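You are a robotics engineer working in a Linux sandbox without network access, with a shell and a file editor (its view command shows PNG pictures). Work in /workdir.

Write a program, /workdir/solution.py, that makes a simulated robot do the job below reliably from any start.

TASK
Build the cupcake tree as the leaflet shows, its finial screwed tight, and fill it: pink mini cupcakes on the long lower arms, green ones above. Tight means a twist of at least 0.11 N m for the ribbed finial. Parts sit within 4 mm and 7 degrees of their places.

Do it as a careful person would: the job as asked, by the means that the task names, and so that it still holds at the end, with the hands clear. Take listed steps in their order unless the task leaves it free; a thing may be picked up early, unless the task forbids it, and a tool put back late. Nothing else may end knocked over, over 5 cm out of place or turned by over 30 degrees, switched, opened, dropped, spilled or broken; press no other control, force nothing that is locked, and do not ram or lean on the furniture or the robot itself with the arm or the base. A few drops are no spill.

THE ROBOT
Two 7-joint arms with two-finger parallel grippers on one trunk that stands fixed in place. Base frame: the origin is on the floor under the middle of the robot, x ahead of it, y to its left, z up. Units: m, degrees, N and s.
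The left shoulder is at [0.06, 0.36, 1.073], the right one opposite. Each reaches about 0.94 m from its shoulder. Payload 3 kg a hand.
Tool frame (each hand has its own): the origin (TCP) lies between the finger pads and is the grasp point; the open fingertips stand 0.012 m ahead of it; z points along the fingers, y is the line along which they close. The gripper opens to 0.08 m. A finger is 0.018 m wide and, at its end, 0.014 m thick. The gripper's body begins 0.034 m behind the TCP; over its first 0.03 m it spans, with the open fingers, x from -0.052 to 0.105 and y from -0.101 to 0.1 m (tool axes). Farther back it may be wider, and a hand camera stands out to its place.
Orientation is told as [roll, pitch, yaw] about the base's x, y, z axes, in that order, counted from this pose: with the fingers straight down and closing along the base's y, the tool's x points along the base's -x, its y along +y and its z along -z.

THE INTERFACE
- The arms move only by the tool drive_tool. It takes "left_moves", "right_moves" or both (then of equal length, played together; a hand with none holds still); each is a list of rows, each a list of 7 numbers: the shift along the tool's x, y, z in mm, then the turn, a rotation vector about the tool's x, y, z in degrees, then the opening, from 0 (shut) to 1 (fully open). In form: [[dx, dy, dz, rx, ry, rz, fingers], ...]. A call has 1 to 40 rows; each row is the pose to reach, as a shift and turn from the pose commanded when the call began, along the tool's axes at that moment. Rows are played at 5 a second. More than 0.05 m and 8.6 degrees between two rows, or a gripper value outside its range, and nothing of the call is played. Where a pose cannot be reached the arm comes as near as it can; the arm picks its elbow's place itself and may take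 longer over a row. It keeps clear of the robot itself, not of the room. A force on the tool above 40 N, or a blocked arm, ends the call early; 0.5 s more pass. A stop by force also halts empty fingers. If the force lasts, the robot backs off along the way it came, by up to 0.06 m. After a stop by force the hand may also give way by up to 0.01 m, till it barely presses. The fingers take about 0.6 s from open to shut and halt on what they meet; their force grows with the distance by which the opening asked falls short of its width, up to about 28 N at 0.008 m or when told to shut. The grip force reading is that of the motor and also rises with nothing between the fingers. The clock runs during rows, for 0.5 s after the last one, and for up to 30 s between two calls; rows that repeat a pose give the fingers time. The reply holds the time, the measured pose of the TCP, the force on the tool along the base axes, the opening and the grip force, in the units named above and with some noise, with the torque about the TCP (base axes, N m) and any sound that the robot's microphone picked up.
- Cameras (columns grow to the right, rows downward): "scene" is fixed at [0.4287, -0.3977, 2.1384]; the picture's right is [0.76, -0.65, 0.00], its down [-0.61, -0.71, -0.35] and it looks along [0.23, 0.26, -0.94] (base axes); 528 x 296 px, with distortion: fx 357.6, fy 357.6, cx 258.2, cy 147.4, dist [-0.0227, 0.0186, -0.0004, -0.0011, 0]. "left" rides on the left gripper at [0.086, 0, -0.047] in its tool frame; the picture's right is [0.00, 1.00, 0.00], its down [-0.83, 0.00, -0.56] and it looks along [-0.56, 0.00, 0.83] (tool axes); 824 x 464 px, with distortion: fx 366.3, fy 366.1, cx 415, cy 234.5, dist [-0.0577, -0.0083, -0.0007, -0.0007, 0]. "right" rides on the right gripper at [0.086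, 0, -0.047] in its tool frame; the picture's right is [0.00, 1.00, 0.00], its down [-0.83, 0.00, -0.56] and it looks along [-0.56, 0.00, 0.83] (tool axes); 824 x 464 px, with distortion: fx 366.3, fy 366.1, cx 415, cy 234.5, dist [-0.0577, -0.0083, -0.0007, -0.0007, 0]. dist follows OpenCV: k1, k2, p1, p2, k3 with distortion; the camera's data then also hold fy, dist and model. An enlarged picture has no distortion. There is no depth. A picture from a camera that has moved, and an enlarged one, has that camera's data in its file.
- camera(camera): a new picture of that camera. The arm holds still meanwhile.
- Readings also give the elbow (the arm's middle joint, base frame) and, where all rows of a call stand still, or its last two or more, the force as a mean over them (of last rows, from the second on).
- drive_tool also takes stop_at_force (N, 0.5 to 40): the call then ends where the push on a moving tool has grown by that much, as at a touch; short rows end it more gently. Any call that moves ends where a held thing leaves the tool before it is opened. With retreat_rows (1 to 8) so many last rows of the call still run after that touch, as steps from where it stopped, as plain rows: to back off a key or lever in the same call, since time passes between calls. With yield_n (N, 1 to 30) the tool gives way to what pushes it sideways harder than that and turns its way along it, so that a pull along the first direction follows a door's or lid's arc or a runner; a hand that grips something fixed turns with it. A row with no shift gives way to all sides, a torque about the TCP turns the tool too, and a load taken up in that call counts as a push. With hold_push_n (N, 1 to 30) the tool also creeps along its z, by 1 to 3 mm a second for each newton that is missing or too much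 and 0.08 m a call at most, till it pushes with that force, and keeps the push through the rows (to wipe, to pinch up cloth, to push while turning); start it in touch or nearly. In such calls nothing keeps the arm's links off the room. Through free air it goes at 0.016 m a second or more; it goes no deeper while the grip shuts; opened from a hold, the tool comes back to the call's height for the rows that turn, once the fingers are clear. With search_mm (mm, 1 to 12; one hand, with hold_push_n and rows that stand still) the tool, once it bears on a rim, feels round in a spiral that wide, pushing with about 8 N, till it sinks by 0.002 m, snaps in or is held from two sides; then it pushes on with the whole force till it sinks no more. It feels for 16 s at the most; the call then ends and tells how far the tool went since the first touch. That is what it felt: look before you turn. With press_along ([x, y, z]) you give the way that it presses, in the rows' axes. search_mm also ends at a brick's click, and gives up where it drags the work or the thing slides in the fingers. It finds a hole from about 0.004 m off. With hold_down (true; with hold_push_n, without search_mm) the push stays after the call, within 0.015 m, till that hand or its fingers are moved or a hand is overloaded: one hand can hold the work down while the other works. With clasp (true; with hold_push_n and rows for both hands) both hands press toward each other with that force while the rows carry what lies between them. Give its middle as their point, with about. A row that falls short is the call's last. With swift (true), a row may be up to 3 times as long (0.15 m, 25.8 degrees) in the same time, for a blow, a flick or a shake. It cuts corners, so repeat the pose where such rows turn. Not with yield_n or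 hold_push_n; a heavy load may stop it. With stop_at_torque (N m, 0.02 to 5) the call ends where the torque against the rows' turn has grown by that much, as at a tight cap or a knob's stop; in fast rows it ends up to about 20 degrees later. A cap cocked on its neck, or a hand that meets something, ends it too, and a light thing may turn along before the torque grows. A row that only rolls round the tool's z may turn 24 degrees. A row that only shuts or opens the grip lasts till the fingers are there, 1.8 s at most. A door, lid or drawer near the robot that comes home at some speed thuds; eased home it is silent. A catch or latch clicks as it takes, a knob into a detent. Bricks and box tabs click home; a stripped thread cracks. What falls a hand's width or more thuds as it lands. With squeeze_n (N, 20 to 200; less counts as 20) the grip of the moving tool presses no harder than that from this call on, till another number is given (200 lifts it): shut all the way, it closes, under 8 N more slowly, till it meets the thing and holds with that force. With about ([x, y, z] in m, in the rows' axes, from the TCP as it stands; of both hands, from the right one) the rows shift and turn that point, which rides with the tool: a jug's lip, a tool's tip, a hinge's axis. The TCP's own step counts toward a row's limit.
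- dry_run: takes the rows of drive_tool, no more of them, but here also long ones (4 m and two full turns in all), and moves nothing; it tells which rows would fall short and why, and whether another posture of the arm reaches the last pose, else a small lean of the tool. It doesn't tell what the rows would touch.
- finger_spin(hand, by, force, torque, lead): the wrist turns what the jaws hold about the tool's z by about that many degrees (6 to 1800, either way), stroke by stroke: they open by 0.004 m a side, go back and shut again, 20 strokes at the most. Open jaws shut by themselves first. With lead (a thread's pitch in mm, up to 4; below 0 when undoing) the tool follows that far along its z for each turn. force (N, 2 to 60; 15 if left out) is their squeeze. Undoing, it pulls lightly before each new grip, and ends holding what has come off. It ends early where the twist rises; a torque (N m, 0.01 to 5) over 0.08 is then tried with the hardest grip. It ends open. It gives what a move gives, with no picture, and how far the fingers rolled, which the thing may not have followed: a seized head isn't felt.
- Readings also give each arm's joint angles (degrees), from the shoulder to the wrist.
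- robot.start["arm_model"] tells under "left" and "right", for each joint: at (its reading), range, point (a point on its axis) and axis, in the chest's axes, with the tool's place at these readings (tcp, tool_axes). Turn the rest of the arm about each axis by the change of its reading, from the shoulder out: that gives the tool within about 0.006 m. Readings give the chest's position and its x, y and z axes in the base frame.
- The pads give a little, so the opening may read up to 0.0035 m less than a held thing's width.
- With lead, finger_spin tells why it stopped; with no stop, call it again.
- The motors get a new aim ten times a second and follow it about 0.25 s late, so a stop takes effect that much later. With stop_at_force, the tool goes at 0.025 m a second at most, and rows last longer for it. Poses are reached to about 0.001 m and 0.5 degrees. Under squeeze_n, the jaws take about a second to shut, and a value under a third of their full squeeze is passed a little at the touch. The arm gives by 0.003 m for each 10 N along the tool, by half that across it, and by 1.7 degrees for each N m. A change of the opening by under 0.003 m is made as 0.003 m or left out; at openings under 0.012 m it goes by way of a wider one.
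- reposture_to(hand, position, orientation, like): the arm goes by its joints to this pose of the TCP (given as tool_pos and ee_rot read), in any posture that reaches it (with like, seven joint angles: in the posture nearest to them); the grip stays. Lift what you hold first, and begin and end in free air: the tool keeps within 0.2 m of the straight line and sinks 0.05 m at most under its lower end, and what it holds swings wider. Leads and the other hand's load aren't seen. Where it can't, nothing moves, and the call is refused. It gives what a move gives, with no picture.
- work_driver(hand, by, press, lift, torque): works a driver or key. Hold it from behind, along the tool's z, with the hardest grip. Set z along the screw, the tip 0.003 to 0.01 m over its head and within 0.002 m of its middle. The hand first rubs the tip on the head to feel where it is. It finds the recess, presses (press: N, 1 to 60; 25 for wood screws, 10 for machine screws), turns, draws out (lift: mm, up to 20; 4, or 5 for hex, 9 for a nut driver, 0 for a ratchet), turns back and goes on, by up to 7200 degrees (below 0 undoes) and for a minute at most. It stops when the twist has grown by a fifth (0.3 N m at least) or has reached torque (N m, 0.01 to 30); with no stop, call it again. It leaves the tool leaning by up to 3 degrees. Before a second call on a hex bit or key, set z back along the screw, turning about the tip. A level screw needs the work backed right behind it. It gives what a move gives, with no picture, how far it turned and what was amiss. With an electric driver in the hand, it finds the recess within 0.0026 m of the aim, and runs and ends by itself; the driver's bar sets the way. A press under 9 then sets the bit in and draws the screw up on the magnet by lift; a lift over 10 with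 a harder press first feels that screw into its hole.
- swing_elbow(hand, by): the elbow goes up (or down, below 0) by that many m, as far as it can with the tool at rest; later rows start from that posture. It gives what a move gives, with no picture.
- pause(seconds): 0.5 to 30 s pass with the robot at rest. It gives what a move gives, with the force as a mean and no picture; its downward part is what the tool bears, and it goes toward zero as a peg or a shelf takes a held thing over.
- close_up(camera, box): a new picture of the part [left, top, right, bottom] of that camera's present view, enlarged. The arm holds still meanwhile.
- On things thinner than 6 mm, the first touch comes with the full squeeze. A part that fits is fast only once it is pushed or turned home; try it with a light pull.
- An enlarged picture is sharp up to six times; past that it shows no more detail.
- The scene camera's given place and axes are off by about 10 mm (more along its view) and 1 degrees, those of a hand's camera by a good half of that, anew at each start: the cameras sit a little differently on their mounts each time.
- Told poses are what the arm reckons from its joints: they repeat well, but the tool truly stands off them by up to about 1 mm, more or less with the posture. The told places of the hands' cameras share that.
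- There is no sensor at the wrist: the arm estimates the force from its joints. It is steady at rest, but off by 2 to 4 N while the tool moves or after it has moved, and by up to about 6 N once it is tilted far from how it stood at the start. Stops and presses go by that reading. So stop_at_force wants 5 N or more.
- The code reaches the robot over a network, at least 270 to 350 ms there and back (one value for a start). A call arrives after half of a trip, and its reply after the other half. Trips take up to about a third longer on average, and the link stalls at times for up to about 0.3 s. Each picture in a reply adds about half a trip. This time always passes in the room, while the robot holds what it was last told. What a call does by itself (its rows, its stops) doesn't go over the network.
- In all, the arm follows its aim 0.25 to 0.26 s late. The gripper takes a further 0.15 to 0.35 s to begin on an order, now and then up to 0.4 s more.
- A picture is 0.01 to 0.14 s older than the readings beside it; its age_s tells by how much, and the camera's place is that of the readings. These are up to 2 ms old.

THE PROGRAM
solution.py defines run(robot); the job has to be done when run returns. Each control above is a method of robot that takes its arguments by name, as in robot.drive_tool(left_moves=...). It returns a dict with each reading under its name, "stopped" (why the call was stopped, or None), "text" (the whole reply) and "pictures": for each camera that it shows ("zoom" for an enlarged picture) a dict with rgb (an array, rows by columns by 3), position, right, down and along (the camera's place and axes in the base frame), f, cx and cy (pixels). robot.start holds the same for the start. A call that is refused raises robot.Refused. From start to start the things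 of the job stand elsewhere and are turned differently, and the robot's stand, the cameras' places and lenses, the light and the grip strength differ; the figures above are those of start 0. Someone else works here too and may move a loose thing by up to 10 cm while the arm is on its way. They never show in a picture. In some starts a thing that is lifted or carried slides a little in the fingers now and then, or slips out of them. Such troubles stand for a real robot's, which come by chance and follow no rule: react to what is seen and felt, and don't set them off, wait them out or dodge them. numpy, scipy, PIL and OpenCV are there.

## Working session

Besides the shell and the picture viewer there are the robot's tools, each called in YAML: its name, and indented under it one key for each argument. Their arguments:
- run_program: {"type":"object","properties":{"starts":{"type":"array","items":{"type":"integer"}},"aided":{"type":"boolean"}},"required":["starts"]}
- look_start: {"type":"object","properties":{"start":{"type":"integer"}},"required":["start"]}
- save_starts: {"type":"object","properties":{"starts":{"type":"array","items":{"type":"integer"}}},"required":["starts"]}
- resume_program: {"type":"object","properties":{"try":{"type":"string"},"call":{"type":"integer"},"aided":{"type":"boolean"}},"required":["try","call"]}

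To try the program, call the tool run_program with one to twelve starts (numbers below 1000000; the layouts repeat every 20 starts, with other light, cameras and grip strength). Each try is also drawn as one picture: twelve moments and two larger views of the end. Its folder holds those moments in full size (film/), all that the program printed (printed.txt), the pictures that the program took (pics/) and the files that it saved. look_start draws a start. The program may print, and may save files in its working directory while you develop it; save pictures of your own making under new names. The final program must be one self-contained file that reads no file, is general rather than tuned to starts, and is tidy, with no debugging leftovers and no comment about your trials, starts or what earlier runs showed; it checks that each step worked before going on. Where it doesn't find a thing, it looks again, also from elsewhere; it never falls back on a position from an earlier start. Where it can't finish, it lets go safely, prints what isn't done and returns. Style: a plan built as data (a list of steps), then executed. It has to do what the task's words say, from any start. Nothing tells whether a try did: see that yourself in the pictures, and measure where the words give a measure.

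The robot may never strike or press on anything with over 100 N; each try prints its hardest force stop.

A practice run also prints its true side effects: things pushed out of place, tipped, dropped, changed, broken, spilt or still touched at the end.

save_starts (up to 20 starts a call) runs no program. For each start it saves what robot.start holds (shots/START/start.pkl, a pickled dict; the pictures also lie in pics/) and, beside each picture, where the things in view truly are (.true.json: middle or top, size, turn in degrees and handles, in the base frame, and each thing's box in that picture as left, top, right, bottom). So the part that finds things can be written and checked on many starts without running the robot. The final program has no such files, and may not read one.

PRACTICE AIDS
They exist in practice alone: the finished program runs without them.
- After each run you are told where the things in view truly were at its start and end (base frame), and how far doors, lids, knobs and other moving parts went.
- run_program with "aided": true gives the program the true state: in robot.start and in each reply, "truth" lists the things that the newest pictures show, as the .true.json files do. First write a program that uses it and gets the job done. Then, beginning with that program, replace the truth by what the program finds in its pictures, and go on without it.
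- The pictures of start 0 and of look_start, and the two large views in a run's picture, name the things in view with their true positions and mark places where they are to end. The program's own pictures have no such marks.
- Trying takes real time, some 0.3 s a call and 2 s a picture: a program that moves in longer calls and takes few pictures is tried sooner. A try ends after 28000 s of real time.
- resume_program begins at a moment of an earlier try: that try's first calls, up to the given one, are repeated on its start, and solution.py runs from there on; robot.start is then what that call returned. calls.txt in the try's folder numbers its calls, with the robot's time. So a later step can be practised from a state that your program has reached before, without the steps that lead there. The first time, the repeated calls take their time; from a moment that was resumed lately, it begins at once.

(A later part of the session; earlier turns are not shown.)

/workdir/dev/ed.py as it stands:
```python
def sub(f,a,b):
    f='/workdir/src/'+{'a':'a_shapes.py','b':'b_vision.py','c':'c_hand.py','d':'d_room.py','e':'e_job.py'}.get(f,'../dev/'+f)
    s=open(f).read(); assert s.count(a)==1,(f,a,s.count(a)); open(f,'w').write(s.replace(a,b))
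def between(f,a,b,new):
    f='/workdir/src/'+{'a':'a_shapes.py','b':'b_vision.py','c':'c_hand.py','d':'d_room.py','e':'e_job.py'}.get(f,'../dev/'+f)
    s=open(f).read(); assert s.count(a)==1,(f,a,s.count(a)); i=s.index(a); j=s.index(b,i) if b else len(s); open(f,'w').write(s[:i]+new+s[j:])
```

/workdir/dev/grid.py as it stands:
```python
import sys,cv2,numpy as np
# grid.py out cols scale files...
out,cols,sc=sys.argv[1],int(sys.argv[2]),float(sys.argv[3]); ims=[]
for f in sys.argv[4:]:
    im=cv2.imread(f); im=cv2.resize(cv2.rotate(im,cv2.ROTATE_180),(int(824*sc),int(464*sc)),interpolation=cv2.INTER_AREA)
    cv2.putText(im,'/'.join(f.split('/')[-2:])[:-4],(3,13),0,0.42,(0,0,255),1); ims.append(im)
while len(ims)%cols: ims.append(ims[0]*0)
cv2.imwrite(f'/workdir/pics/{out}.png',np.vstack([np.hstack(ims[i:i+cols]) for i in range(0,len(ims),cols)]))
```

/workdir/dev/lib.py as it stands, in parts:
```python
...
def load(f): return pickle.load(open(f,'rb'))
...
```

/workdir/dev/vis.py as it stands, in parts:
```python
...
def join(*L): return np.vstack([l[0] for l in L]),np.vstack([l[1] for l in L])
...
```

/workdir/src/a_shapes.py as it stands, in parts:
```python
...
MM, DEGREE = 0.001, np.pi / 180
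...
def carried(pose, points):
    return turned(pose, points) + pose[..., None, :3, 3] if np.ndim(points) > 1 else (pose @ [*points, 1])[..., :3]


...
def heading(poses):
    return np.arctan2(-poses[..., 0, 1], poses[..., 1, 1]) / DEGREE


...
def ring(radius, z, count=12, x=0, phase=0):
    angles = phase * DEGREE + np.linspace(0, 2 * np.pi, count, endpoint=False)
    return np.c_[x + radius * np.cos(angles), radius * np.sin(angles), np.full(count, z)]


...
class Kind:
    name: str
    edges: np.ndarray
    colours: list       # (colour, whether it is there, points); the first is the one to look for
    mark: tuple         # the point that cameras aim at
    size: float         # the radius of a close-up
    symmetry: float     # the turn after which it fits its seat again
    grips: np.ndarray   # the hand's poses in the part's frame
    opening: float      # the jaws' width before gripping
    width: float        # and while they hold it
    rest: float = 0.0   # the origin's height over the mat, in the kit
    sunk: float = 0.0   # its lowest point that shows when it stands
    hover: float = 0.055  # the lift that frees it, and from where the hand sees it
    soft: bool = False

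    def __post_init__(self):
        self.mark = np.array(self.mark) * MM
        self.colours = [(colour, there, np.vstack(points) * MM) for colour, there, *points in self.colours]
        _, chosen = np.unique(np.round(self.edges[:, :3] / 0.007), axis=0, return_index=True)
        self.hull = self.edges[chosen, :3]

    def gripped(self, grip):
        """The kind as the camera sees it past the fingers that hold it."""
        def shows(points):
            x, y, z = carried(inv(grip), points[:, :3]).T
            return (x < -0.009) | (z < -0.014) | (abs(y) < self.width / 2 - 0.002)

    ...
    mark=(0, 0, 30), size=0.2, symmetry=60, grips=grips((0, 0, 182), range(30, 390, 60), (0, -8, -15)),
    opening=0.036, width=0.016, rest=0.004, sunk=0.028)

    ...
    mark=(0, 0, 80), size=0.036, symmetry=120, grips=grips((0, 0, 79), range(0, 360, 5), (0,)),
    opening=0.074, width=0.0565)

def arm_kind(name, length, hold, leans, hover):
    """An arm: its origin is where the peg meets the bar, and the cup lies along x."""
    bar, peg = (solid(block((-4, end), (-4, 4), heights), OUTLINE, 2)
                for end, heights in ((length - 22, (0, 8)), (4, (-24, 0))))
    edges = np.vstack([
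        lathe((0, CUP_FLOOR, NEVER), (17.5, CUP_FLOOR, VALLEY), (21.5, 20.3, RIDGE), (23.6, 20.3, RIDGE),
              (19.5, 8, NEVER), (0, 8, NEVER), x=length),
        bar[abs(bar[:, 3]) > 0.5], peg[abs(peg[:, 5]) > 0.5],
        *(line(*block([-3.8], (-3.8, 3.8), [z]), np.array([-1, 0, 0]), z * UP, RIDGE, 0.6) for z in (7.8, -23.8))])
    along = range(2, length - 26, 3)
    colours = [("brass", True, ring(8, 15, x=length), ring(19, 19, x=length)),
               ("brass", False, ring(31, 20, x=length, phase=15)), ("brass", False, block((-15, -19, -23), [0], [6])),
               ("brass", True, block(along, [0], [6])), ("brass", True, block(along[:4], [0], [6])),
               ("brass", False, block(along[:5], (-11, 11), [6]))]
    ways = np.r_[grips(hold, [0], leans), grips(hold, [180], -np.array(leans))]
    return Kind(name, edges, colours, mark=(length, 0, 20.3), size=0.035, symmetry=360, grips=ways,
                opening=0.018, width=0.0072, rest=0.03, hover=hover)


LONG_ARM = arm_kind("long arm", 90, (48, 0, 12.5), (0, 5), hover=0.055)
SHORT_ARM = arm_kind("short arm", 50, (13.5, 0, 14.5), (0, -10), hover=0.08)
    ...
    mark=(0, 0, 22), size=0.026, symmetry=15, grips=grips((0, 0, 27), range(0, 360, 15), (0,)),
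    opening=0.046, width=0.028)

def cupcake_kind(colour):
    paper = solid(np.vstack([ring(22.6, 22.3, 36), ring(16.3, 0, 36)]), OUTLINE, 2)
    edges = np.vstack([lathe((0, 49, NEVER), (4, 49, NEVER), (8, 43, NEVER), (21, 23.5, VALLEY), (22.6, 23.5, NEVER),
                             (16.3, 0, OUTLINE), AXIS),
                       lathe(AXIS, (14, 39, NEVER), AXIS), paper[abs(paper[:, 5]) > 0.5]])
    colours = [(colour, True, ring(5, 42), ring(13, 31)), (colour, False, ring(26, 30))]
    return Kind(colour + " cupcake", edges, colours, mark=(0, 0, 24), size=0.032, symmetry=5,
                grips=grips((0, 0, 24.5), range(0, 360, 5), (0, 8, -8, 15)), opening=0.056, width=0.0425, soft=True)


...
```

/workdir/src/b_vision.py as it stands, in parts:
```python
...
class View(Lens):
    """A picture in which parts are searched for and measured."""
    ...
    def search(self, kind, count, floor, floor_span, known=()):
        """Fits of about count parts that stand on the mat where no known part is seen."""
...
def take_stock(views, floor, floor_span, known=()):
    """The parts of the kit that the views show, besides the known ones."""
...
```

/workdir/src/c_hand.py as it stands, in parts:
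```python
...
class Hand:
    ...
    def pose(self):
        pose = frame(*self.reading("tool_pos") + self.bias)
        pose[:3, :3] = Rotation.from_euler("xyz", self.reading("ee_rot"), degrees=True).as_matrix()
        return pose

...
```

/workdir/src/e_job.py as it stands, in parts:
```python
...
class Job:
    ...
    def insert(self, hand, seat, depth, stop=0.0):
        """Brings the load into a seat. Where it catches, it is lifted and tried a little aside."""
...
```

run_program:
  starts: [1,2,3,4]
  aided: true

```text
start 1: the program ran to its end; ended at 396 s after 240 calls; force stops 0; side effects: none; picture: runs/021_start1/film.png
truly, at the start (base frame, m): cupcake tree foot middle [0.795, -0.05, 0.77], turned -60.0 degrees; six-sided post middle [0.855, -0.21, 0.858], turned -90.0 degrees; arm hub middle [0.655, -0.19, 0.79], turned -90.0 degrees; long cup arm middle [0.71, 0.322, 0.778], turned 0.0 degrees; pink mini cupcake middle [0.655, -0.272, 0.774], turned -90.0 degrees; long cup arm middle [0.71, 0.214, 0.778], turned 0.0 degrees; pink mini cupcake middle [0.655, -0.347, 0.774], turned -90.0 degrees; long cup arm middle [0.71, 0.106, 0.778], turned 0.0 degrees; pink mini cupcake middle [0.655, -0.422, 0.774], turned -90.0 degrees; arm hub middle [0.743, -0.19, 0.79], turned -90.0 degrees; short cup arm middle [0.69, 0.268, 0.778], turned 0.0 degrees; green mini cupcake middle [0.73, -0.272, 0.774], turned -90.0 degrees; short cup arm middle [0.69, 0.16, 0.778], turned 0.0 degrees; green mini cupcake middle [0.73, -0.347, 0.774], turned -90.0 degrees; short cup arm middle [0.69, 0.052, 0.778], turned 0.0 degrees; green mini cupcake middle [0.73, -0.422, 0.774], turned -90.0 degrees
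truly, at the end (base frame, m): cupcake tree foot middle [0.795, -0.05, 0.77], turned -60.0 degrees; six-sided post middle [0.855, -0.211, 0.858], turned -86.0 degrees; arm hub middle [0.655, -0.191, 0.79], turned -91.0 degrees; long cup arm middle [0.71, 0.322, 0.778], turned 0.0 degrees; pink mini cupcake middle [0.654, -0.272, 0.774], turned -90.0 degrees; long cup arm middle [0.712, 0.215, 0.784], turned 0.0 degrees; pink mini cupcake middle [0.63, -0.364, 0.774], turned -91.0 degrees; long cup arm middle [0.71, 0.106, 0.778], turned 1.0 degrees; pink mini cupcake middle [0.655, -0.422, 0.774], turned -90.0 degrees; arm hub middle [0.743, -0.191, 0.79], turned -90.0 degrees; short cup arm middle [0.692, 0.268, 0.787], turned 0.0 degrees; green mini cupcake middle [0.729, -0.272, 0.774], turned -90.0 degrees; short cup arm middle [0.693, 0.16, 0.784], turned 0.0 degrees; green mini cupcake middle [0.73, -0.347, 0.774], turned -90.0 degrees; short cup arm middle [0.691, 0.052, 0.783], turned 0.0 degrees; green mini cupcake middle [0.73, -0.423, 0.774], turned -90.0 degrees
long  3 [2 3 4] 11 #52 | long  2 [ 0  1 -2] 0 #64 | long  3 [ 0  2 -2] 0 #76 | short 2 [3 2 6] 13 #88 | short 1 [2 1 7] 10 #98 | short 2 [1 1 5] 5 #109 | pink  3 [ 0  1 -1] 0 #121 | Setback the right hand met something over the pink cupcake | Setback a pink cupcake is not where it should be | green 3 [-1  0 -1] 0 #154 | green 2 [ 1  0 -2] 0 #167 | green 3 [ 1  1 -2] 0 #181 | hub 1 [1 0 0] 0 #203 | hub 2 [ 0 -1  0] 0 #213 | post 2 [ 0  1 -1] 0 #224

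start 2: the program ran to its end; ended at 384 s after 240 calls; force stops 0; side effects: none; picture: runs/021_start2/film.png
truly, at the start (base frame, m): cupcake tree foot middle [0.795, -0.05, 0.77], turned -60.0 degrees; six-sided post middle [0.855, -0.21, 0.858], turned -90.0 degrees; arm hub middle [0.655, -0.19, 0.79], turned -90.0 degrees; long cup arm middle [0.71, 0.322, 0.778], turned 0.0 degrees; pink mini cupcake middle [0.655, -0.272, 0.774], turned -90.0 degrees; long cup arm middle [0.71, 0.214, 0.778], turned 0.0 degrees; pink mini cupcake middle [0.655, -0.347, 0.774], turned -90.0 degrees; long cup arm middle [0.71, 0.106, 0.778], turned 0.0 degrees; pink mini cupcake middle [0.655, -0.422, 0.774], turned -90.0 degrees; arm hub middle [0.743, -0.19, 0.79], turned -90.0 degrees; short cup arm middle [0.69, 0.268, 0.778], turned 0.0 degrees; green mini cupcake middle [0.73, -0.272, 0.774], turned -90.0 degrees; short cup arm middle [0.69, 0.16, 0.778], turned 0.0 degrees; green mini cupcake middle [0.73, -0.347, 0.774], turned -90.0 degrees; short cup arm middle [0.69, 0.052, 0.778], turned 0.0 degrees; green mini cupcake middle [0.73, -0.422, 0.774], turned -90.0 degrees
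truly, at the end (base frame, m): cupcake tree foot middle [0.795, -0.05, 0.77], turned -60.0 degrees; six-sided post middle [0.856, -0.21, 0.858], turned -91.0 degrees; arm hub middle [0.654, -0.19, 0.79], turned -90.0 degrees; long cup arm middle [0.712, 0.323, 0.784], turned 0.0 degrees; pink mini cupcake middle [0.655, -0.243, 0.774], turned -87.0 degrees; long cup arm middle [0.711, 0.214, 0.784], turned 0.0 degrees; pink mini cupcake middle [0.655, -0.348, 0.774], turned -91.0 degrees; long cup arm middle [0.711, 0.106, 0.784], turned 0.0 degrees; pink mini cupcake middle [0.655, -0.422, 0.774], turned -90.0 degrees; arm hub middle [0.743, -0.191, 0.79], turned -90.0 degrees; short cup arm middle [0.69, 0.268, 0.778], turned 0.0 degrees; green mini cupcake middle [0.73, -0.272, 0.774], turned -90.0 degrees; short cup arm middle [0.69, 0.159, 0.778], turned -1.0 degrees; green mini cupcake middle [0.731, -0.347, 0.774], turned -90.0 degrees; short cup arm middle [0.691, 0.052, 0.785], turned 0.0 degrees; green mini cupcake middle [0.729, -0.422, 0.774], turned -90.0 degrees
long  2 [0 1 4] 8 #53 | long  2 [1 2 5] 10 #63 | long  2 [0 1 5] 9 #74 | short 3 [ 1 -1  7] 6 #87 | short 1 [-1 -1 -1] 0 #99 | Setback a short arm is not where it should be | Setback a pink cupcake is not where it should be | pink  3 [ 1  0 -2] 0 #128 | pink  1 [ 1 -1 -2] 0 #143 | green 3 [ 0  0 -1] 0 #156 | green 3 [-1  0  0] 0 #169 | green 2 [ 2  0 -1] 0 #183 | hub 3 [-1  0  0] 0 #203 | hub 3 [ 1 -1  0] 0 #214 | post 2 [ 2  1 -1] 0 #224

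start 3: the program ran to its end; ended at 383 s after 243 calls; force stops 0; side effects: none; picture: runs/021_start3/film.png
truly, at the start (base frame, m): cupcake tree foot middle [0.795, -0.05, 0.77], turned -60.0 degrees; six-sided post middle [0.855, -0.21, 0.858], turned -90.0 degrees; arm hub middle [0.655, -0.19, 0.79], turned -90.0 degrees; long cup arm middle [0.71, 0.322, 0.778], turned 0.0 degrees; pink mini cupcake middle [0.655, -0.272, 0.774], turned -90.0 degrees; long cup arm middle [0.71, 0.214, 0.778], turned 0.0 degrees; pink mini cupcake middle [0.655, -0.347, 0.774], turned -90.0 degrees; long cup arm middle [0.71, 0.106, 0.778], turned 0.0 degrees; pink mini cupcake middle [0.655, -0.422, 0.774], turned -90.0 degrees; arm hub middle [0.743, -0.19, 0.79], turned -90.0 degrees; short cup arm middle [0.69, 0.268, 0.778], turned 0.0 degrees; green mini cupcake middle [0.73, -0.272, 0.774], turned -90.0 degrees; short cup arm middle [0.69, 0.16, 0.778], turned 0.0 degrees; green mini cupcake middle [0.73, -0.347, 0.774], turned -90.0 degrees; short cup arm middle [0.69, 0.052, 0.778], turned 0.0 degrees; green mini cupcake middle [0.73, -0.422, 0.774], turned -90.0 degrees
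truly, at the end (base frame, m): cupcake tree foot middle [0.795, -0.05, 0.77], turned -60.0 degrees; six-sided post middle [0.855, -0.209, 0.858], turned -90.0 degrees; arm hub middle [0.655, -0.19, 0.79], turned -90.0 degrees; long cup arm middle [0.71, 0.323, 0.778], turned 1.0 degrees; pink mini cupcake middle [0.654, -0.272, 0.774], turned -90.0 degrees; long cup arm middle [0.711, 0.215, 0.784], turned 0.0 degrees; pink mini cupcake middle [0.656, -0.347, 0.774], turned -90.0 degrees; long cup arm middle [0.711, 0.103, 0.788], turned 1.0 degrees; pink mini cupcake middle [0.656, -0.421, 0.774], turned -90.0 degrees; arm hub middle [0.743, -0.19, 0.79], turned -90.0 degrees; short cup arm middle [0.69, 0.267, 0.778], turned 0.0 degrees; green mini cupcake middle [0.73, -0.272, 0.774], turned -90.0 degrees; short cup arm middle [0.713, 0.162, 0.771], turned -7.0 degrees; green mini cupcake middle [0.731, -0.347, 0.774], turned -90.0 degrees; short cup arm middle [0.69, 0.051, 0.778], turned -1.0 degrees; green mini cupcake middle [0.731, -0.422, 0.774], turned -90.0 degrees
long  1 [0 1 5] 10 #53 | long  1 [-1  2  0] 0 #64 | long  3 [ 0 -3  9] 15 #76 | short 3 [-1 -2  0] 0 #87 | short 3 [21  1 -6] 51 #97 | short 1 [ 0 -1 -1] 0 #109 | pink  2 [-1  0 -1] 0 #123 | pink  3 [ 1  1 -1] 0 #137 | pink  2 [ 1  0 -1] 0 #149 | green 3 [ 2  0 -2] 0 #162 | green 2 [ 2  0 -2] 0 #176 | green 2 [ 0  0 -1] 0 #188 | Setback a finial is not where it should be | hub 2 [0 0 0] 0 #205 | hub 3 [0 0 0] 0 #216 | post 1 [0 1 0] 0 #227

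start 4: the program ran to its end; ended at 404 s after 249 calls; force stops 0; side effects: none; picture: runs/021_start4/film.png
truly, at the start (base frame, m): cupcake tree foot middle [0.795, -0.05, 0.77], turned -60.0 degrees; six-sided post middle [0.855, -0.21, 0.858], turned -90.0 degrees; arm hub middle [0.655, -0.19, 0.79], turned -90.0 degrees; long cup arm middle [0.71, 0.322, 0.778], turned 0.0 degrees; pink mini cupcake middle [0.655, -0.272, 0.774], turned -90.0 degrees; long cup arm middle [0.71, 0.214, 0.778], turned 0.0 degrees; pink mini cupcake middle [0.655, -0.347, 0.774], turned -90.0 degrees; long cup arm middle [0.71, 0.106, 0.778], turned 0.0 degrees; pink mini cupcake middle [0.655, -0.422, 0.774], turned -90.0 degrees; arm hub middle [0.743, -0.19, 0.79], turned -90.0 degrees; short cup arm middle [0.69, 0.268, 0.778], turned 0.0 degrees; green mini cupcake middle [0.73, -0.272, 0.774], turned -90.0 degrees; short cup arm middle [0.69, 0.16, 0.778], turned 0.0 degrees; green mini cupcake middle [0.73, -0.347, 0.774], turned -90.0 degrees; short cup arm middle [0.69, 0.052, 0.778], turned 0.0 degrees; green mini cupcake middle [0.73, -0.422, 0.774], turned -90.0 degrees
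truly, at the end (base frame, m): cupcake tree foot middle [0.795, -0.05, 0.77], turned -60.0 degrees; six-sided post middle [0.855, -0.21, 0.858], turned -90.0 degrees; arm hub middle [0.655, -0.19, 0.79], turned -90.0 degrees; long cup arm middle [0.711, 0.323, 0.784], turned 0.0 degrees; pink mini cupcake middle [0.655, -0.273, 0.774], turned -90.0 degrees; long cup arm middle [0.71, 0.214, 0.778], turned 0.0 degrees; pink mini cupcake middle [0.655, -0.348, 0.774], turned -90.0 degrees; long cup arm middle [0.711, 0.105, 0.784], turned 0.0 degrees; pink mini cupcake middle [0.655, -0.422, 0.774], turned -90.0 degrees; arm hub middle [0.742, -0.19, 0.79], turned -90.0 degrees; short cup arm middle [0.69, 0.268, 0.778], turned 0.0 degrees; green mini cupcake middle [0.731, -0.272, 0.774], turned -90.0 degrees; short cup arm middle [0.69, 0.16, 0.778], turned 0.0 degrees; green mini cupcake middle [0.73, -0.346, 0.774], turned -90.0 degrees; short cup arm middle [0.69, 0.052, 0.778], turned 0.0 degrees; green mini cupcake middle [0.73, -0.422, 0.774], turned -90.0 degrees
long  3 [ 0  0 -1] 0 #50 | long  2 [1 1 5] 10 #62 | long  3 [1 0 5] 9 #72 | short 1 [ 0  1 -1] 0 #84 | short 1 [-1 -2 -1] 0 #95 | short 3 [ 0  0 -1] 0 #108 | pink  3 [ 0 -2 -2] 0 #121 | pink  3 [-1 -1 -2] 0 #135 | pink  1 [ 0 -2 -2] 0 #149 | green 2 [-1 -1 -1] 0 #163 | green 2 [ 0  0 -2] 0 #177 | green 3 [ 1 -1 -2] 0 #191 | hub 2 [ 0 -1 -1] 0 #213 | hub 1 [-1 -1 -1] 0 #223 | post 3 [ 0 -1 -1] 0 #233
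```

```bash
cd /workdir/runs; grep -h -B6 -A1 "Setback" 021_start1/log.txt 021_start2/log.txt 021_start3/log.txt | cut -c1-170; grep -h -A3 "pick right finial" 021_*/log.txt | cut -c1-120
```

```text
Not pink  3 [ 0  1 -1] 0 #121
  pick right pink cupcake [ 655.52 -422.74  751.07] yaw 39 lean 0
  #123 truth new: [('pink mini cupcake', [0.631, -0.366, 0.774], -91.0, 0)]
  #123 pink cupcake e0.84 c1.00 moved [-1.5  0.4  0.3 -0.2  0.1 -4.7] err [-1.01 -0.95  1.67] yaw -0.6 (true tilt 0) 
  #127 drive_tool F [-1.2, -1.5, 0.1] w 0.056 stopped in row 3 (right hand): the force on the tool changed by as much as was asked; the commanded pose now l
  #127 feel 8 N True off [ 0.2  -0.2  11.01] F [-1.2 -1.5  0.1] J7 -24 model -40
Setback the right hand met something over the pink cupcake
  pick right pink cupcake [ 655.81 -349.72  751.29] yaw 47 lean 0
  #131 pink cupcake e0.42 c0.27 moved [ 5.1 12.6 -0.1 -0.2  0.1 -0.8] err [12.65 10.71  1.5 ] yaw -2.4 (true tilt 0) BAD
  #133 pink cupcake e0.36 c0.35 moved [ 4.8 12.8 -0.1  0.1  0.2  1. ] err [12.72 10.31  1.48] yaw -0.6 (true tilt 0) BAD
  #135 pink cupcake e0.41 c0.72 moved [ 4.7 19.9  0.1  0.   0.3 -0.1] err [7.13 5.94 1.73] yaw -1.7 (true tilt 0) 
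  #136 pink cupcake e0.67 c1.00 moved [-0.7  9.5 -0.2  0.2  0.  -1.9] err [ 0.   -0.33  1.56] yaw 1.4 (true tilt 0) 
Setback a pink cupcake is not where it should be
  pick right green cupcake [ 731.69 -274.3   751.11] yaw 125 lean -8
--
  holds w 0.0067 f 41.6 J [-10.  44.  30. 104. -32.  40.  38.]
Not short 1 [-1 -1 -1] 0 #99
  pick left short arm [661.96 104.1  781.27] yaw -0 lean 0
  #101 short arm e0.11 c0.35 moved [-1.5  0.6 -0.1 -0.1  0.1 -0.6] err [ 4.43 52.65 -6.53] yaw -0.9 (true tilt 6) BAD
  #103 short arm e0.14 c0.23 moved [-0.9 -9.   0.4  0.1 -0.3 -4. ] err [ 5.17 43.99 -6.14] yaw -4.4 (true tilt 6) BAD
  #105 short arm e0.12 c0.27 moved [-2.8  8.7 -0.2 -0.2 -0.2  3.4] err [  4.31 -47.41   1.35] yaw 4.1 (true tilt 0) BAD
Setback a short arm is not where it should be
  pick right pink cupcake [ 653.84 -272.7   750.29] yaw 45 lean -8
  #110 truth new: [('pink mini cupcake', [0.655, -0.243, 0.774], -87.0, 0)]
  #110 pink cupcake e0.13 c0.72 moved [ 3.2 13.8  0.2  0.1 -0.   0.1] err [ -6.35 -16.58   0.8 ] yaw 1.6 (true tilt 0) BAD
  #112 pink cupcake e0.14 c0.72 moved [ 6.3 15.1  0.2  0.   0.  -0. ] err [ -4.52 -13.66   0.8 ] yaw 1.5 (true tilt 0) BAD
  #114 pink cupcake e0.13 c0.76 moved [ 8.5 14.5  0.1 -0.   0.2 -0.1] err [ -2.4  -12.95   0.66] yaw 1.4 (true tilt 0) BAD
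Setback a pink cupcake is not where it should be
  pick right pink cupcake [ 653.52 -421.59  751.22] yaw 40 lean 0
--
  holds w 0.0425 f 0.9 J [-21.  51.  30.  97. -25.  38. -60.]
Not green 2 [ 0  0 -1] 0 #188
  pick right finial [ 799.52 -311.38  749.23] yaw 88 lean 0
  #190 finial e0.01 c0.03 moved [-0.4 -0.3 -0.   0.  -0.  -0. ]  BAD
  #191 finial e0.01 c0.03 moved [ 0.1 -2.  -0.   0.   0.   0. ]  BAD
  #193 finial e0.01 c0.03 moved [ 0.2 -0.3  0.   0.   0.  -0. ]  BAD
Setback a finial is not where it should be
  pick right hub [ 654.58 -190.69  749.68] yaw 60 lean 0
  pick right finial [ 799.13 -310.76  750.49] yaw 64 lean 0
  #183 finial e0.57 c0.89 moved [ 0.5 -0.3 -0.6 -0.1 -0.4 -2. ]  
  #185 feel 8 N False off [-0.06 -0.59  0.55] F [ 0.  -1.4 -0.4] J7 -48 model -58
  holds w 0.0290 f 36.4 J [-12.  59.  21.  74. -23.  51. -48.]
--
  pick right finial [ 797.   -310.1   751.33] yaw 70 lean 0
  #185 finial e0.54 c0.97 moved [ 2.5 -0.1 -0.3  0.1  0.1 -2.8]  
  #187 feel 8 N False off [0.49 0.44 0.77] F [-2.  -1.8  0.8] J7 -58 model -63
  holds w 0.0287 f 41.7 J [ -3.  58.  10.  74. -11.  50. -58.]
--
  pick right finial [ 799.52 -311.38  749.23] yaw 88 lean 0
  #190 finial e0.01 c0.03 moved [-0.4 -0.3 -0.   0.  -0.  -0. ]  BAD
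  #191 finial e0.01 c0.03 moved [ 0.1 -2.  -0.   0.   0.   0. ]  BAD
  #193 finial e0.01 c0.03 moved [ 0.2 -0.3  0.   0.   0.  -0. ]  BAD
--
  pick right finial [ 800.45 -309.17  750.1 ] yaw 64 lean 0
  #193 finial e0.52 c1.00 moved [ 0.3  0.5  0.2  0.2 -0.4 -0. ]  
  #195 feel 8 N False off [-0.29  0.14  0.28] F [-0.7 -2.  -0.8] J7 -54 model -60
  holds w 0.0290 f 27.1 J [ -4.  58.  11.  74. -12.  49. -54.]
```

```bash
cd /workdir; grep survey runs/021_start2/log.txt | cut -c1-700; ls runs/021_start3/*look* ; python3 - <<'E'
import sys; sys.path.insert(0,'dev')
from lib import *
import os
for s in (2,3):
  for i,f in enumerate(sorted(glob.glob('runs/021_start%d/*look.pkl'%s))[:2]): cv2.imwrite('pics/l%d%d.png'%(s,i),load(f)['pic']['rgb'][...,::-1])
E
python3 dev/grid.py g 2 0.8 pics/l30.png pics/l31.png runs/021_start3/190_finial.jpg runs/021_start3/193_finial.jpg pics/l20.png pics/l21.png
```

```text
  survey floor 0.7450 17 [('hub', 656, -195, 745, 31), ('hub', 745, -194, 743, -89), ('pin', 657, -278, 743, 135), ('sho', 647, 266, 785, -1), ('sho', 650, 158, 778, 0), ('lon', 648, 320, 783, 0), ('lon', 650, 212, 775, 0), ('foo', 790, -57, 749, -61), ('pin', 659, -431, 741, 122), ('gre', 733, -352, 746, -123), ('gre', 733, -427, 747, 166), ('sho', 652, 46, 772, 0), ('lon', 651, 98, 776, 0), ('gre', 736, -279, 741, 148), ('fin', 804, -315, 741, 131), ('pin', 659, -355, 745, 12), ('pos', 862, -213, 740, -150)]
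  survey floor 0.7505 17 [('hub', 654, -190, 750, -90), ('hub', 741, -191, 751, -90), ('pin', 654, -273, 750, 35), ('sho', 654, 52, 781, -1), ('lon', 653, 213, 780, 0), ('foo', 793, -51, 751, 37), ('lon', 655, 321, 780, 0), ('pin', 654, -422, 751, 75), ('gre', 731, -274, 750, 38), ('gre', 729, -423, 750, -5), ('fin', 797, -310, 751, -5), ('lon', 653, 105, 780, 0), ('sho', 654, 159, 780, 0), ('pin', 655, -349, 751, 127), ('gre', 728, -347, 751, 40), ('pos', 851, -211, 755, 142), ('sho', 662, 104, 781, 0)]
runs/021_start3/229_look.pkl
runs/021_start3/231_look.pkl
runs/021_start3/233_look.pkl
runs/021_start3/235_look.pkl
runs/021_start3/237_look.pkl
runs/021_start3/239_look.pkl
runs/021_start3/241_look.pkl
runs/021_start3/243_look.pkl
```

View /workdir/pics/g.png

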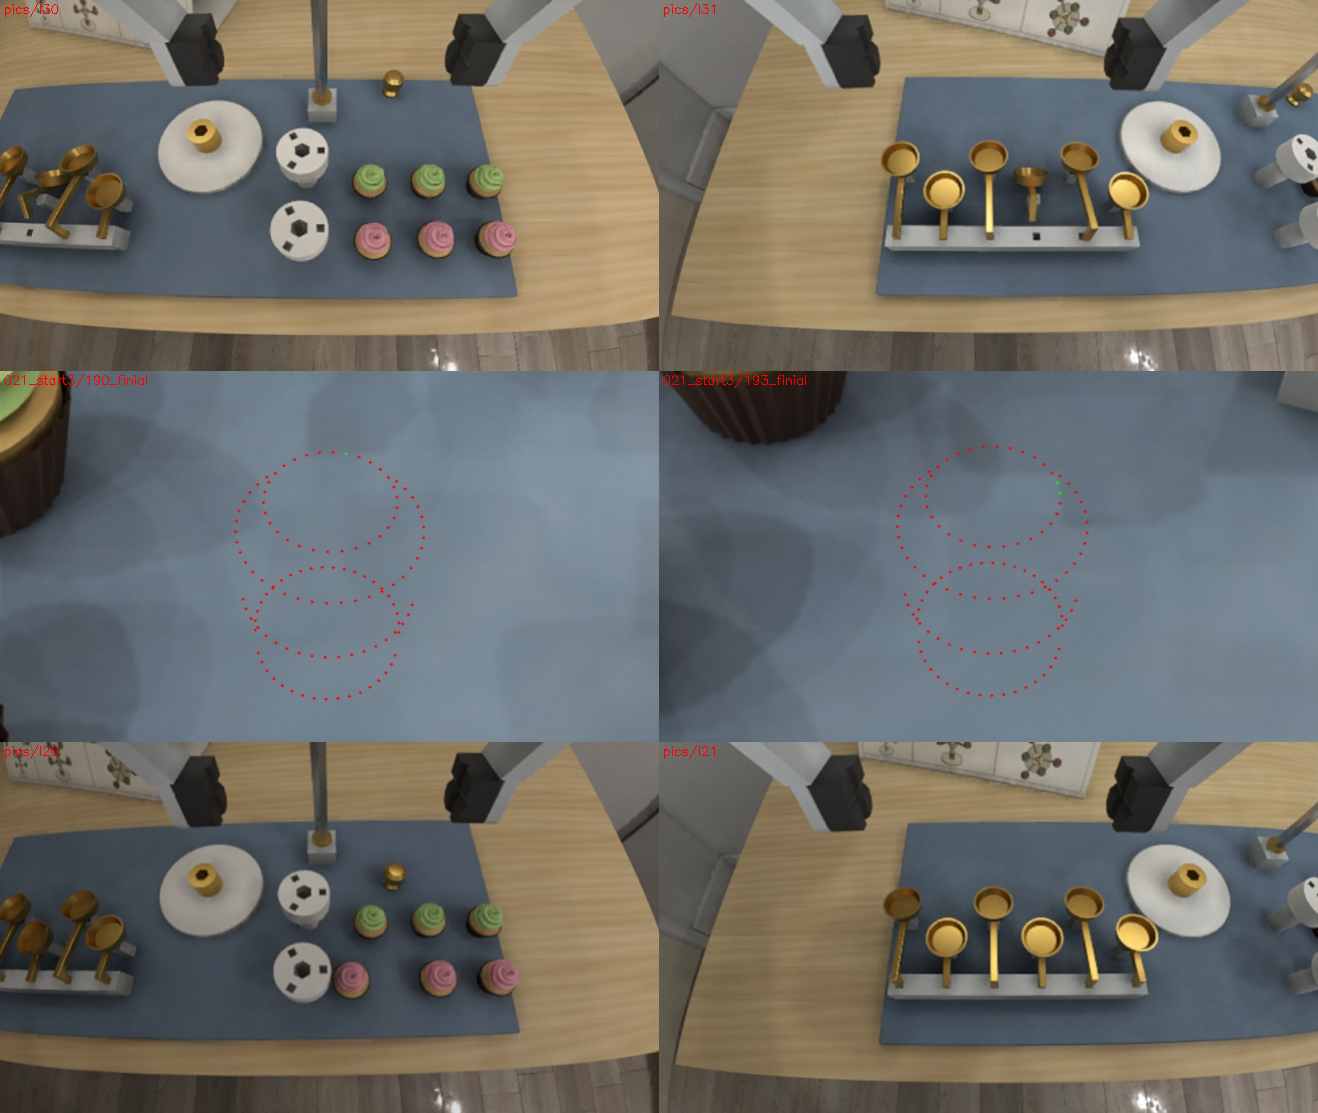

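```bash
cd /workdir/runs; python3 - <<'E'
import re,glob,numpy as np,collections
np.set_printoptions(precision=1,suppress=True,linewidth=150)
D=collections.defaultdict(list)
for f in sorted(glob.glob('020_*/log.txt')):
    if '17' in f or '18' in f: continue
    st=None
    for l in open(f):
        if l.startswith('=='): st='base'; name=l[3:].split(' call')[0]
        if l.startswith('  pick'): st='pick'
        if 'held' in l and 'moved' in l: st='after'; continue
        if 'holds' in l: st='x'
        if l.startswith('Setback'): st=None
        m=re.search(r'#(\d+) (.*) e(\S+) c(\S+) moved \[(.*?)\] (?:err \[(.*?)\] yaw (\S+) \(true tilt (\d+))?',l)
        if m and st and 'BAD' not in l: D[name,st].append([float(m[3]),float(m[4]),*np.array(m[5].split(),float),float(m[8] or 0)])
for k,v in D.items():
    v=np.array(v); print('%-22s n%2d e %.2f/%.2f c %.2f'%(' '.join(k),len(v),v[:,0].min(),np.median(v[:,0]),v[:,1].min()),'max',abs(v[:,2:8]).max(0),'|d| %.1f'%np.linalg.norm(v[:,2:5],axis=1).max(),'tilt',v[:,8].max())
E
```

```text
foot base              n 8 e 0.65/0.69 c 1.00 max [ 2.3  0.8  1.7  0.5  0.4 30.4] |d| 2.5 tilt 0.0
foot pick              n 8 e 0.74/0.75 c 1.00 max [0.3 1.  1.2 0.5 0.6 0.7] |d| 1.6 tilt 0.0
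foot x                 n 8 e 0.75/0.77 c 1.00 max [1.2 1.1 1.3 0.5 0.7 0.7] |d| 1.3 tilt 0.0
post base              n 8 e 0.78/0.79 c 1.00 max [0.8 0.5 0.3 0.7 0.3 0.2] |d| 0.9 tilt 0.0
post pick              n 8 e 0.77/0.82 c 0.76 max [2.4 1.8 0.6 0.2 0.3 1.9] |d| 2.9 tilt 0.0
post x                 n 8 e 0.79/0.83 c 0.84 max [1.2 0.8 2.6 0.4 0.4 0.2] |d| 2.9 tilt 0.0
post after             n 9 e 0.45/0.72 c 0.68 max [0.7 6.4 0.5 0.6 0.6 0.9] |d| 6.4 tilt 0.0
lower hub base         n 9 e 0.79/0.80 c 0.68 max [0.8 6.3 0.9 0.6 0.3 1.6] |d| 6.4 tilt 0.0
lower hub pick         n 8 e 0.97/0.99 c 1.00 max [1.1 1.7 1.9 0.2 0.1 0.2] |d| 2.6 tilt 0.0
lower hub after        n 8 e 0.66/0.72 c 1.00 max [0.7 0.7 1.2 0.3 0.2 0.8] |d| 1.4 tilt 0.0
long arms base         n29 e 0.65/0.76 c 0.92 max [2.2 3.3 3.2 1.1 1.1 1. ] |d| 4.6 tilt 1.0
long arms pick         n31 e 0.54/0.95 c 1.00 max [6.8 2.3 2.4 0.3 0.3 1.4] |d| 7.0 tilt 6.0
long arms after        n24 e 0.85/0.94 c 1.00 max [2.9 1.3 3.2 0.6 1.7 1.1] |d| 4.3 tilt 3.0
upper hub base         n 8 e 0.49/0.52 c 0.92 max [1.8 2.7 3.  0.3 0.4 0.3] |d| 4.2 tilt 0.0
upper hub pick         n 8 e 0.96/0.98 c 1.00 max [1.2 1.7 0.9 0.1 0.3 0.2] |d| 2.2 tilt 0.0
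upper hub after        n 8 e 0.97/0.98 c 1.00 max [0.4 0.5 0.5 0.2 0.2 4.1] |d| 0.7 tilt 0.0
short arms base        n24 e 0.81/0.90 c 0.92 max [2.8 1.5 3.3 0.4 0.2 2.8] |d| 4.4 tilt 0.0
short arms pick        n24 e 0.86/0.93 c 1.00 max [2.3 3.5 2.  0.2 0.3 2. ] |d| 4.6 tilt 0.0
short arms after       n24 e 0.87/0.90 c 1.00 max [2.1 3.2 0.9 0.4 1.3 3.1] |d| 3.5 tilt 2.0
finial base            n 9 e 0.68/0.69 c 0.84 max [1.5 1.6 0.7 0.2 0.2 1.2] |d| 1.6 tilt 0.0
finial pick            n 9 e 0.48/0.53 c 0.97 max [2.3 1.7 0.9 0.3 0.3 4.1] |d| 2.5 tilt 0.0
finial after           n 8 e 0.55/0.57 c 0.73 max [0.7 0.8 0.5 0.4 0.3 0.1] |d| 1.0 tilt 0.0
pink cupcakes base     n44 e 0.80/0.90 c 0.92 max [3.2 8.  3.6 0.8 0.6 3.9] |d| 8.8 tilt 1.0
pink cupcakes pick     n33 e 0.61/0.76 c 1.00 max [2.5 2.8 1.  0.3 0.7 8.6] |d| 3.2 tilt 1.0
pink cupcakes after    n32 e 0.65/0.76 c 1.00 max [1.3 1.  1.1 0.3 0.3 2.5] |d| 1.7 tilt 1.0
green cupcakes base    n30 e 0.80/0.88 c 0.92 max [2.5 7.7 3.5 0.5 0.5 5.6] |d| 7.7 tilt 1.0
green cupcakes pick    n26 e 0.69/0.76 c 1.00 max [4.3 2.7 1.3 0.2 0.7 8.9] |d| 4.6 tilt 1.0
green cupcakes after   n25 e 0.43/0.75 c 1.00 max [3.4 1.2 1.  0.4 0.4 2.4] |d| 3.5 tilt 1.0
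```

```bash
cd /workdir; ls runs/020_start15/pics | grep "right.png" | tail -4; python3 dev/grid.py g 2 0.8 $(ls runs/020_start15/pics/*right.png | tail -1) $(ls runs/020_start15/pics/*left.png | tail -1) $(ls runs/020_start22/pics/*right.png | tail -8 | head -1) $(ls runs/020_start13/pics/*right.png | tail -5 | head -1)
```

```text
383_right.png
402_right.png
421_right.png
437_right.png
```

View /workdir/pics/g.png

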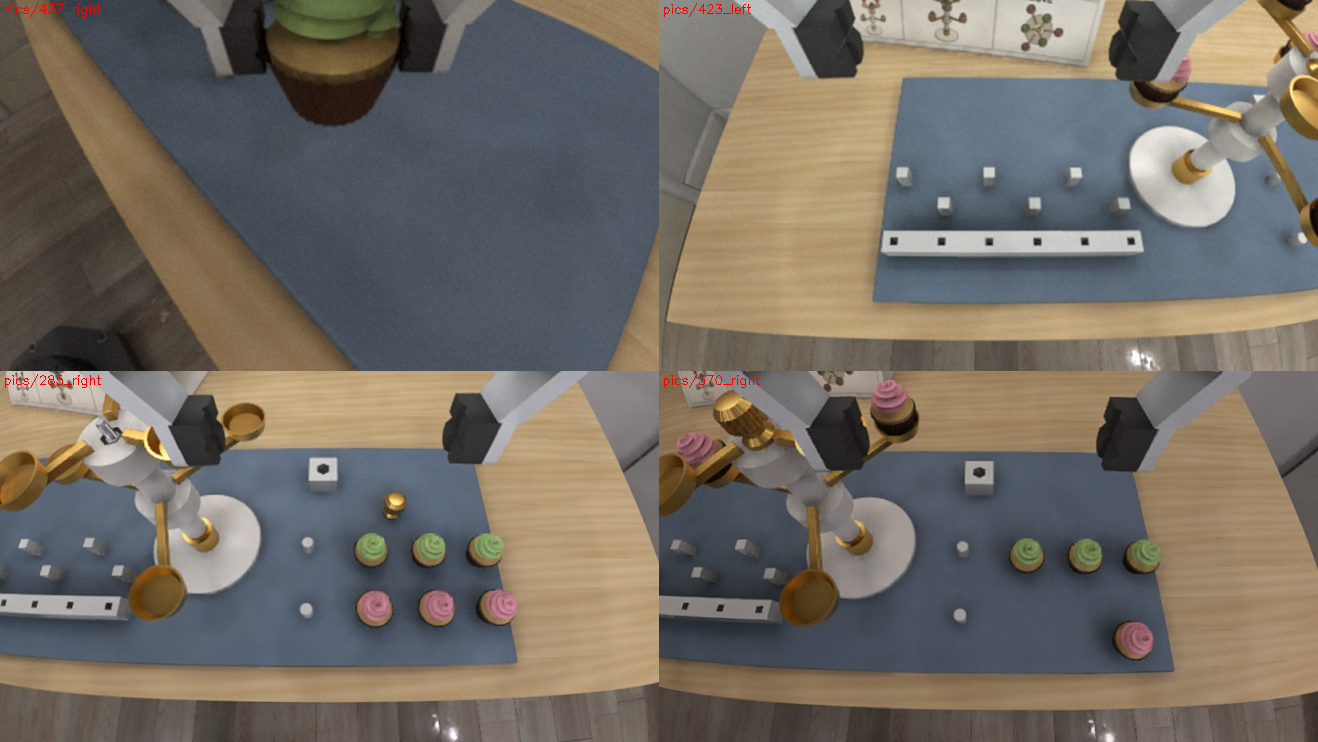

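```bash
cd /workdir/dev; python3 - <<'E'
import re,glob,numpy as np,pickle
J={'left':[],'right':[]}
for f in glob.glob('../runs/020_*/log.txt'):
    for l in open(f):
        if l.startswith('  pick'): h=l.split()[1]
        if 'holds' in l: J[h].append(np.array(re.search(r'J \[(.*)\]',l)[1].split(),float))
m=pickle.load(open('../shots/0/start.pkl','rb'))['arm_model']
for h in J: print(h,np.min(J[h],0),np.max(J[h],0),[j['range'] for j in (m[h]['joints'] if 'joints' in m[h] else m[h])])
E
python3 - <<'E'
from ed import *
# --- shapes
sub('a','''    grips: np.ndarray   # the hand's poses in the part's frame
''','''    grips: np.ndarray   # the hand's poses in the part's frame
''')
sub('a','''    soft: bool = False

''','''    soft: bool = False
    more_grips: np.ndarray = None  # a wider choice, for a part that has fallen or been moved
    holder: np.ndarray = ring(0, 0, 0)  # what it stands on in the kit
    tilt: float = 0.0   # how far it may be tipped when it has fallen

''')
sub('a','opening=0.036, width=0.016, rest=0.004, sunk=0.028)','opening=0.036, width=0.016, rest=0.004, sunk=0.028, holder=ring(22, 28, 24) * MM)')
sub('a','opening=0.074, width=0.0565)','opening=0.074, width=0.0565, holder=ring(7, 22) * MM)')
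sub('a','''    ways = np.r_[grips(hold, [0], leans), grips(hold, [180], -np.array(leans))]
    return Kind(name, edges, colours, mark=(length, 0, 20.3), size=0.035, symmetry=360, grips=ways,
                opening=0.018, width=0.0072, rest=0.03, hover=hover)
''','''    return Kind(name, edges, colours, mark=(length, 0, 20.3), size=0.035, symmetry=360,
                grips=np.r_[grips(hold, [0], leans), grips(hold, [180], -np.array(leans))],
                more_grips=grips(np.subtract(hold, (0, 0, 2)), (0, 180), range(-35, 36, 5)),
                opening=0.018, width=0.0072, rest=0.03, hover=hover, tilt=55)
''')
sub('a','''    opening=0.046, width=0.028)''','''    more_grips=grips((0, 0, 25), range(0, 360, 15), range(-30, 31, 10)), opening=0.046, width=0.028)''')
sub('a','''                grips=grips((0, 0, 24.5), range(0, 360, 5), (0, 8, -8, 15)), opening=0.056, width=0.0425, soft=True)''',
'''                grips=grips((0, 0, 24.5), range(0, 360, 5), (0, 8, -8, 15)), opening=0.056, width=0.0425, soft=True,
                more_grips=grips((0, 0, 25.5), range(0, 360, 10), range(-24, 25, 8)))''')
E
cat > t12.py <<'E'
# survey on the pictures after the drops
from lib import *
import os
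TRUE={'foot':('cupcake tree foot',(0,0,.02)),'post':('six-sided post',(0,0,.104)),'hub':('arm hub',(0,0,.04)),'long arm':('long cup arm',(.055,0,-.0017)),'short arm':('short cup arm',(.035,0,-.0017)),
 'pink cupcake':('pink mini cupcake',(0,0,.0243)),'green cupcake':('green mini cupcake',(0,0,.0243)),'finial':('finial',(0,0,.018))}
for run in sys.argv[1:]:
    D=[load(f) for f in sorted(glob.glob('../runs/%s/*look.pkl'%run))]; T={}
    for d in D:
        for t in d['truth']: T[tuple(t['centre'])]=t
    found=[]; t0=time.time()
    for i in range(0,len(D),2):
        found+=take_stock([View(d['pic'],d['fix'],d['white']) for d in D[i:i+2]],D[0]['floor'],MM,found)
        if len(found)==17: break
    print(run,'lookouts',i//2+1,len(found),'%.0f s'%(time.time()-t0))
    for p in found:
        n,c=TRUE[p.kind.name]; c=carried(p.pose,np.array(c)); C=[t for t in T.values() if n in t['name']]
        if not C: continue
        t=min(C,key=lambda t:norm(c-t['centre'])); tilt=np.degrees(np.arccos(p.pose[2,2]))
        if t['tilt']>2 or tilt>3 or norm(c-t['centre'])>.004: print('  ',p.kind.name,t['centre'],(c-t['centre'])*1000,'tilt %.0f true %d'%(tilt,t['tilt']),'yaw %.0f true %d'%(heading(p.pose),t['yaw']))
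E
python3 t12.py 021_start1 021_start2 & python3 t12.py 021_start3 021_start4; wait
```

```text
Traceback (most recent call last):
  File "<stdin>", line 8, in <module>
TypeError: string indices must be integers, not 'str'
Traceback (most recent call last):
  File "/workdir/dev/t12.py", line 2, in <module>
    from lib import *
  File "/workdir/dev/lib.py", line 4, in <module>
    exec(compile(source('abcdef'),'solution','exec'))
    ~~~~^^^^^^^^^^^^^^^^^^^^^^^^^^^^^^^^^^^^^^^^^^^^^
  File "solution", line 152, in <module>
ValueError: mutable default <class 'numpy.ndarray'> for field holder is not allowed: use default_factory
Traceback (most recent call last):
  File "/workdir/dev/t12.py", line 2, in <module>
    from lib import *
  File "/workdir/dev/lib.py", line 4, in <module>
    exec(compile(source('abcdef'),'solution','exec'))
    ~~~~^^^^^^^^^^^^^^^^^^^^^^^^^^^^^^^^^^^^^^^^^^^^^
  File "solution", line 152, in <module>
ValueError: mutable default <class 'numpy.ndarray'> for field holder is not allowed: use default_factory
```

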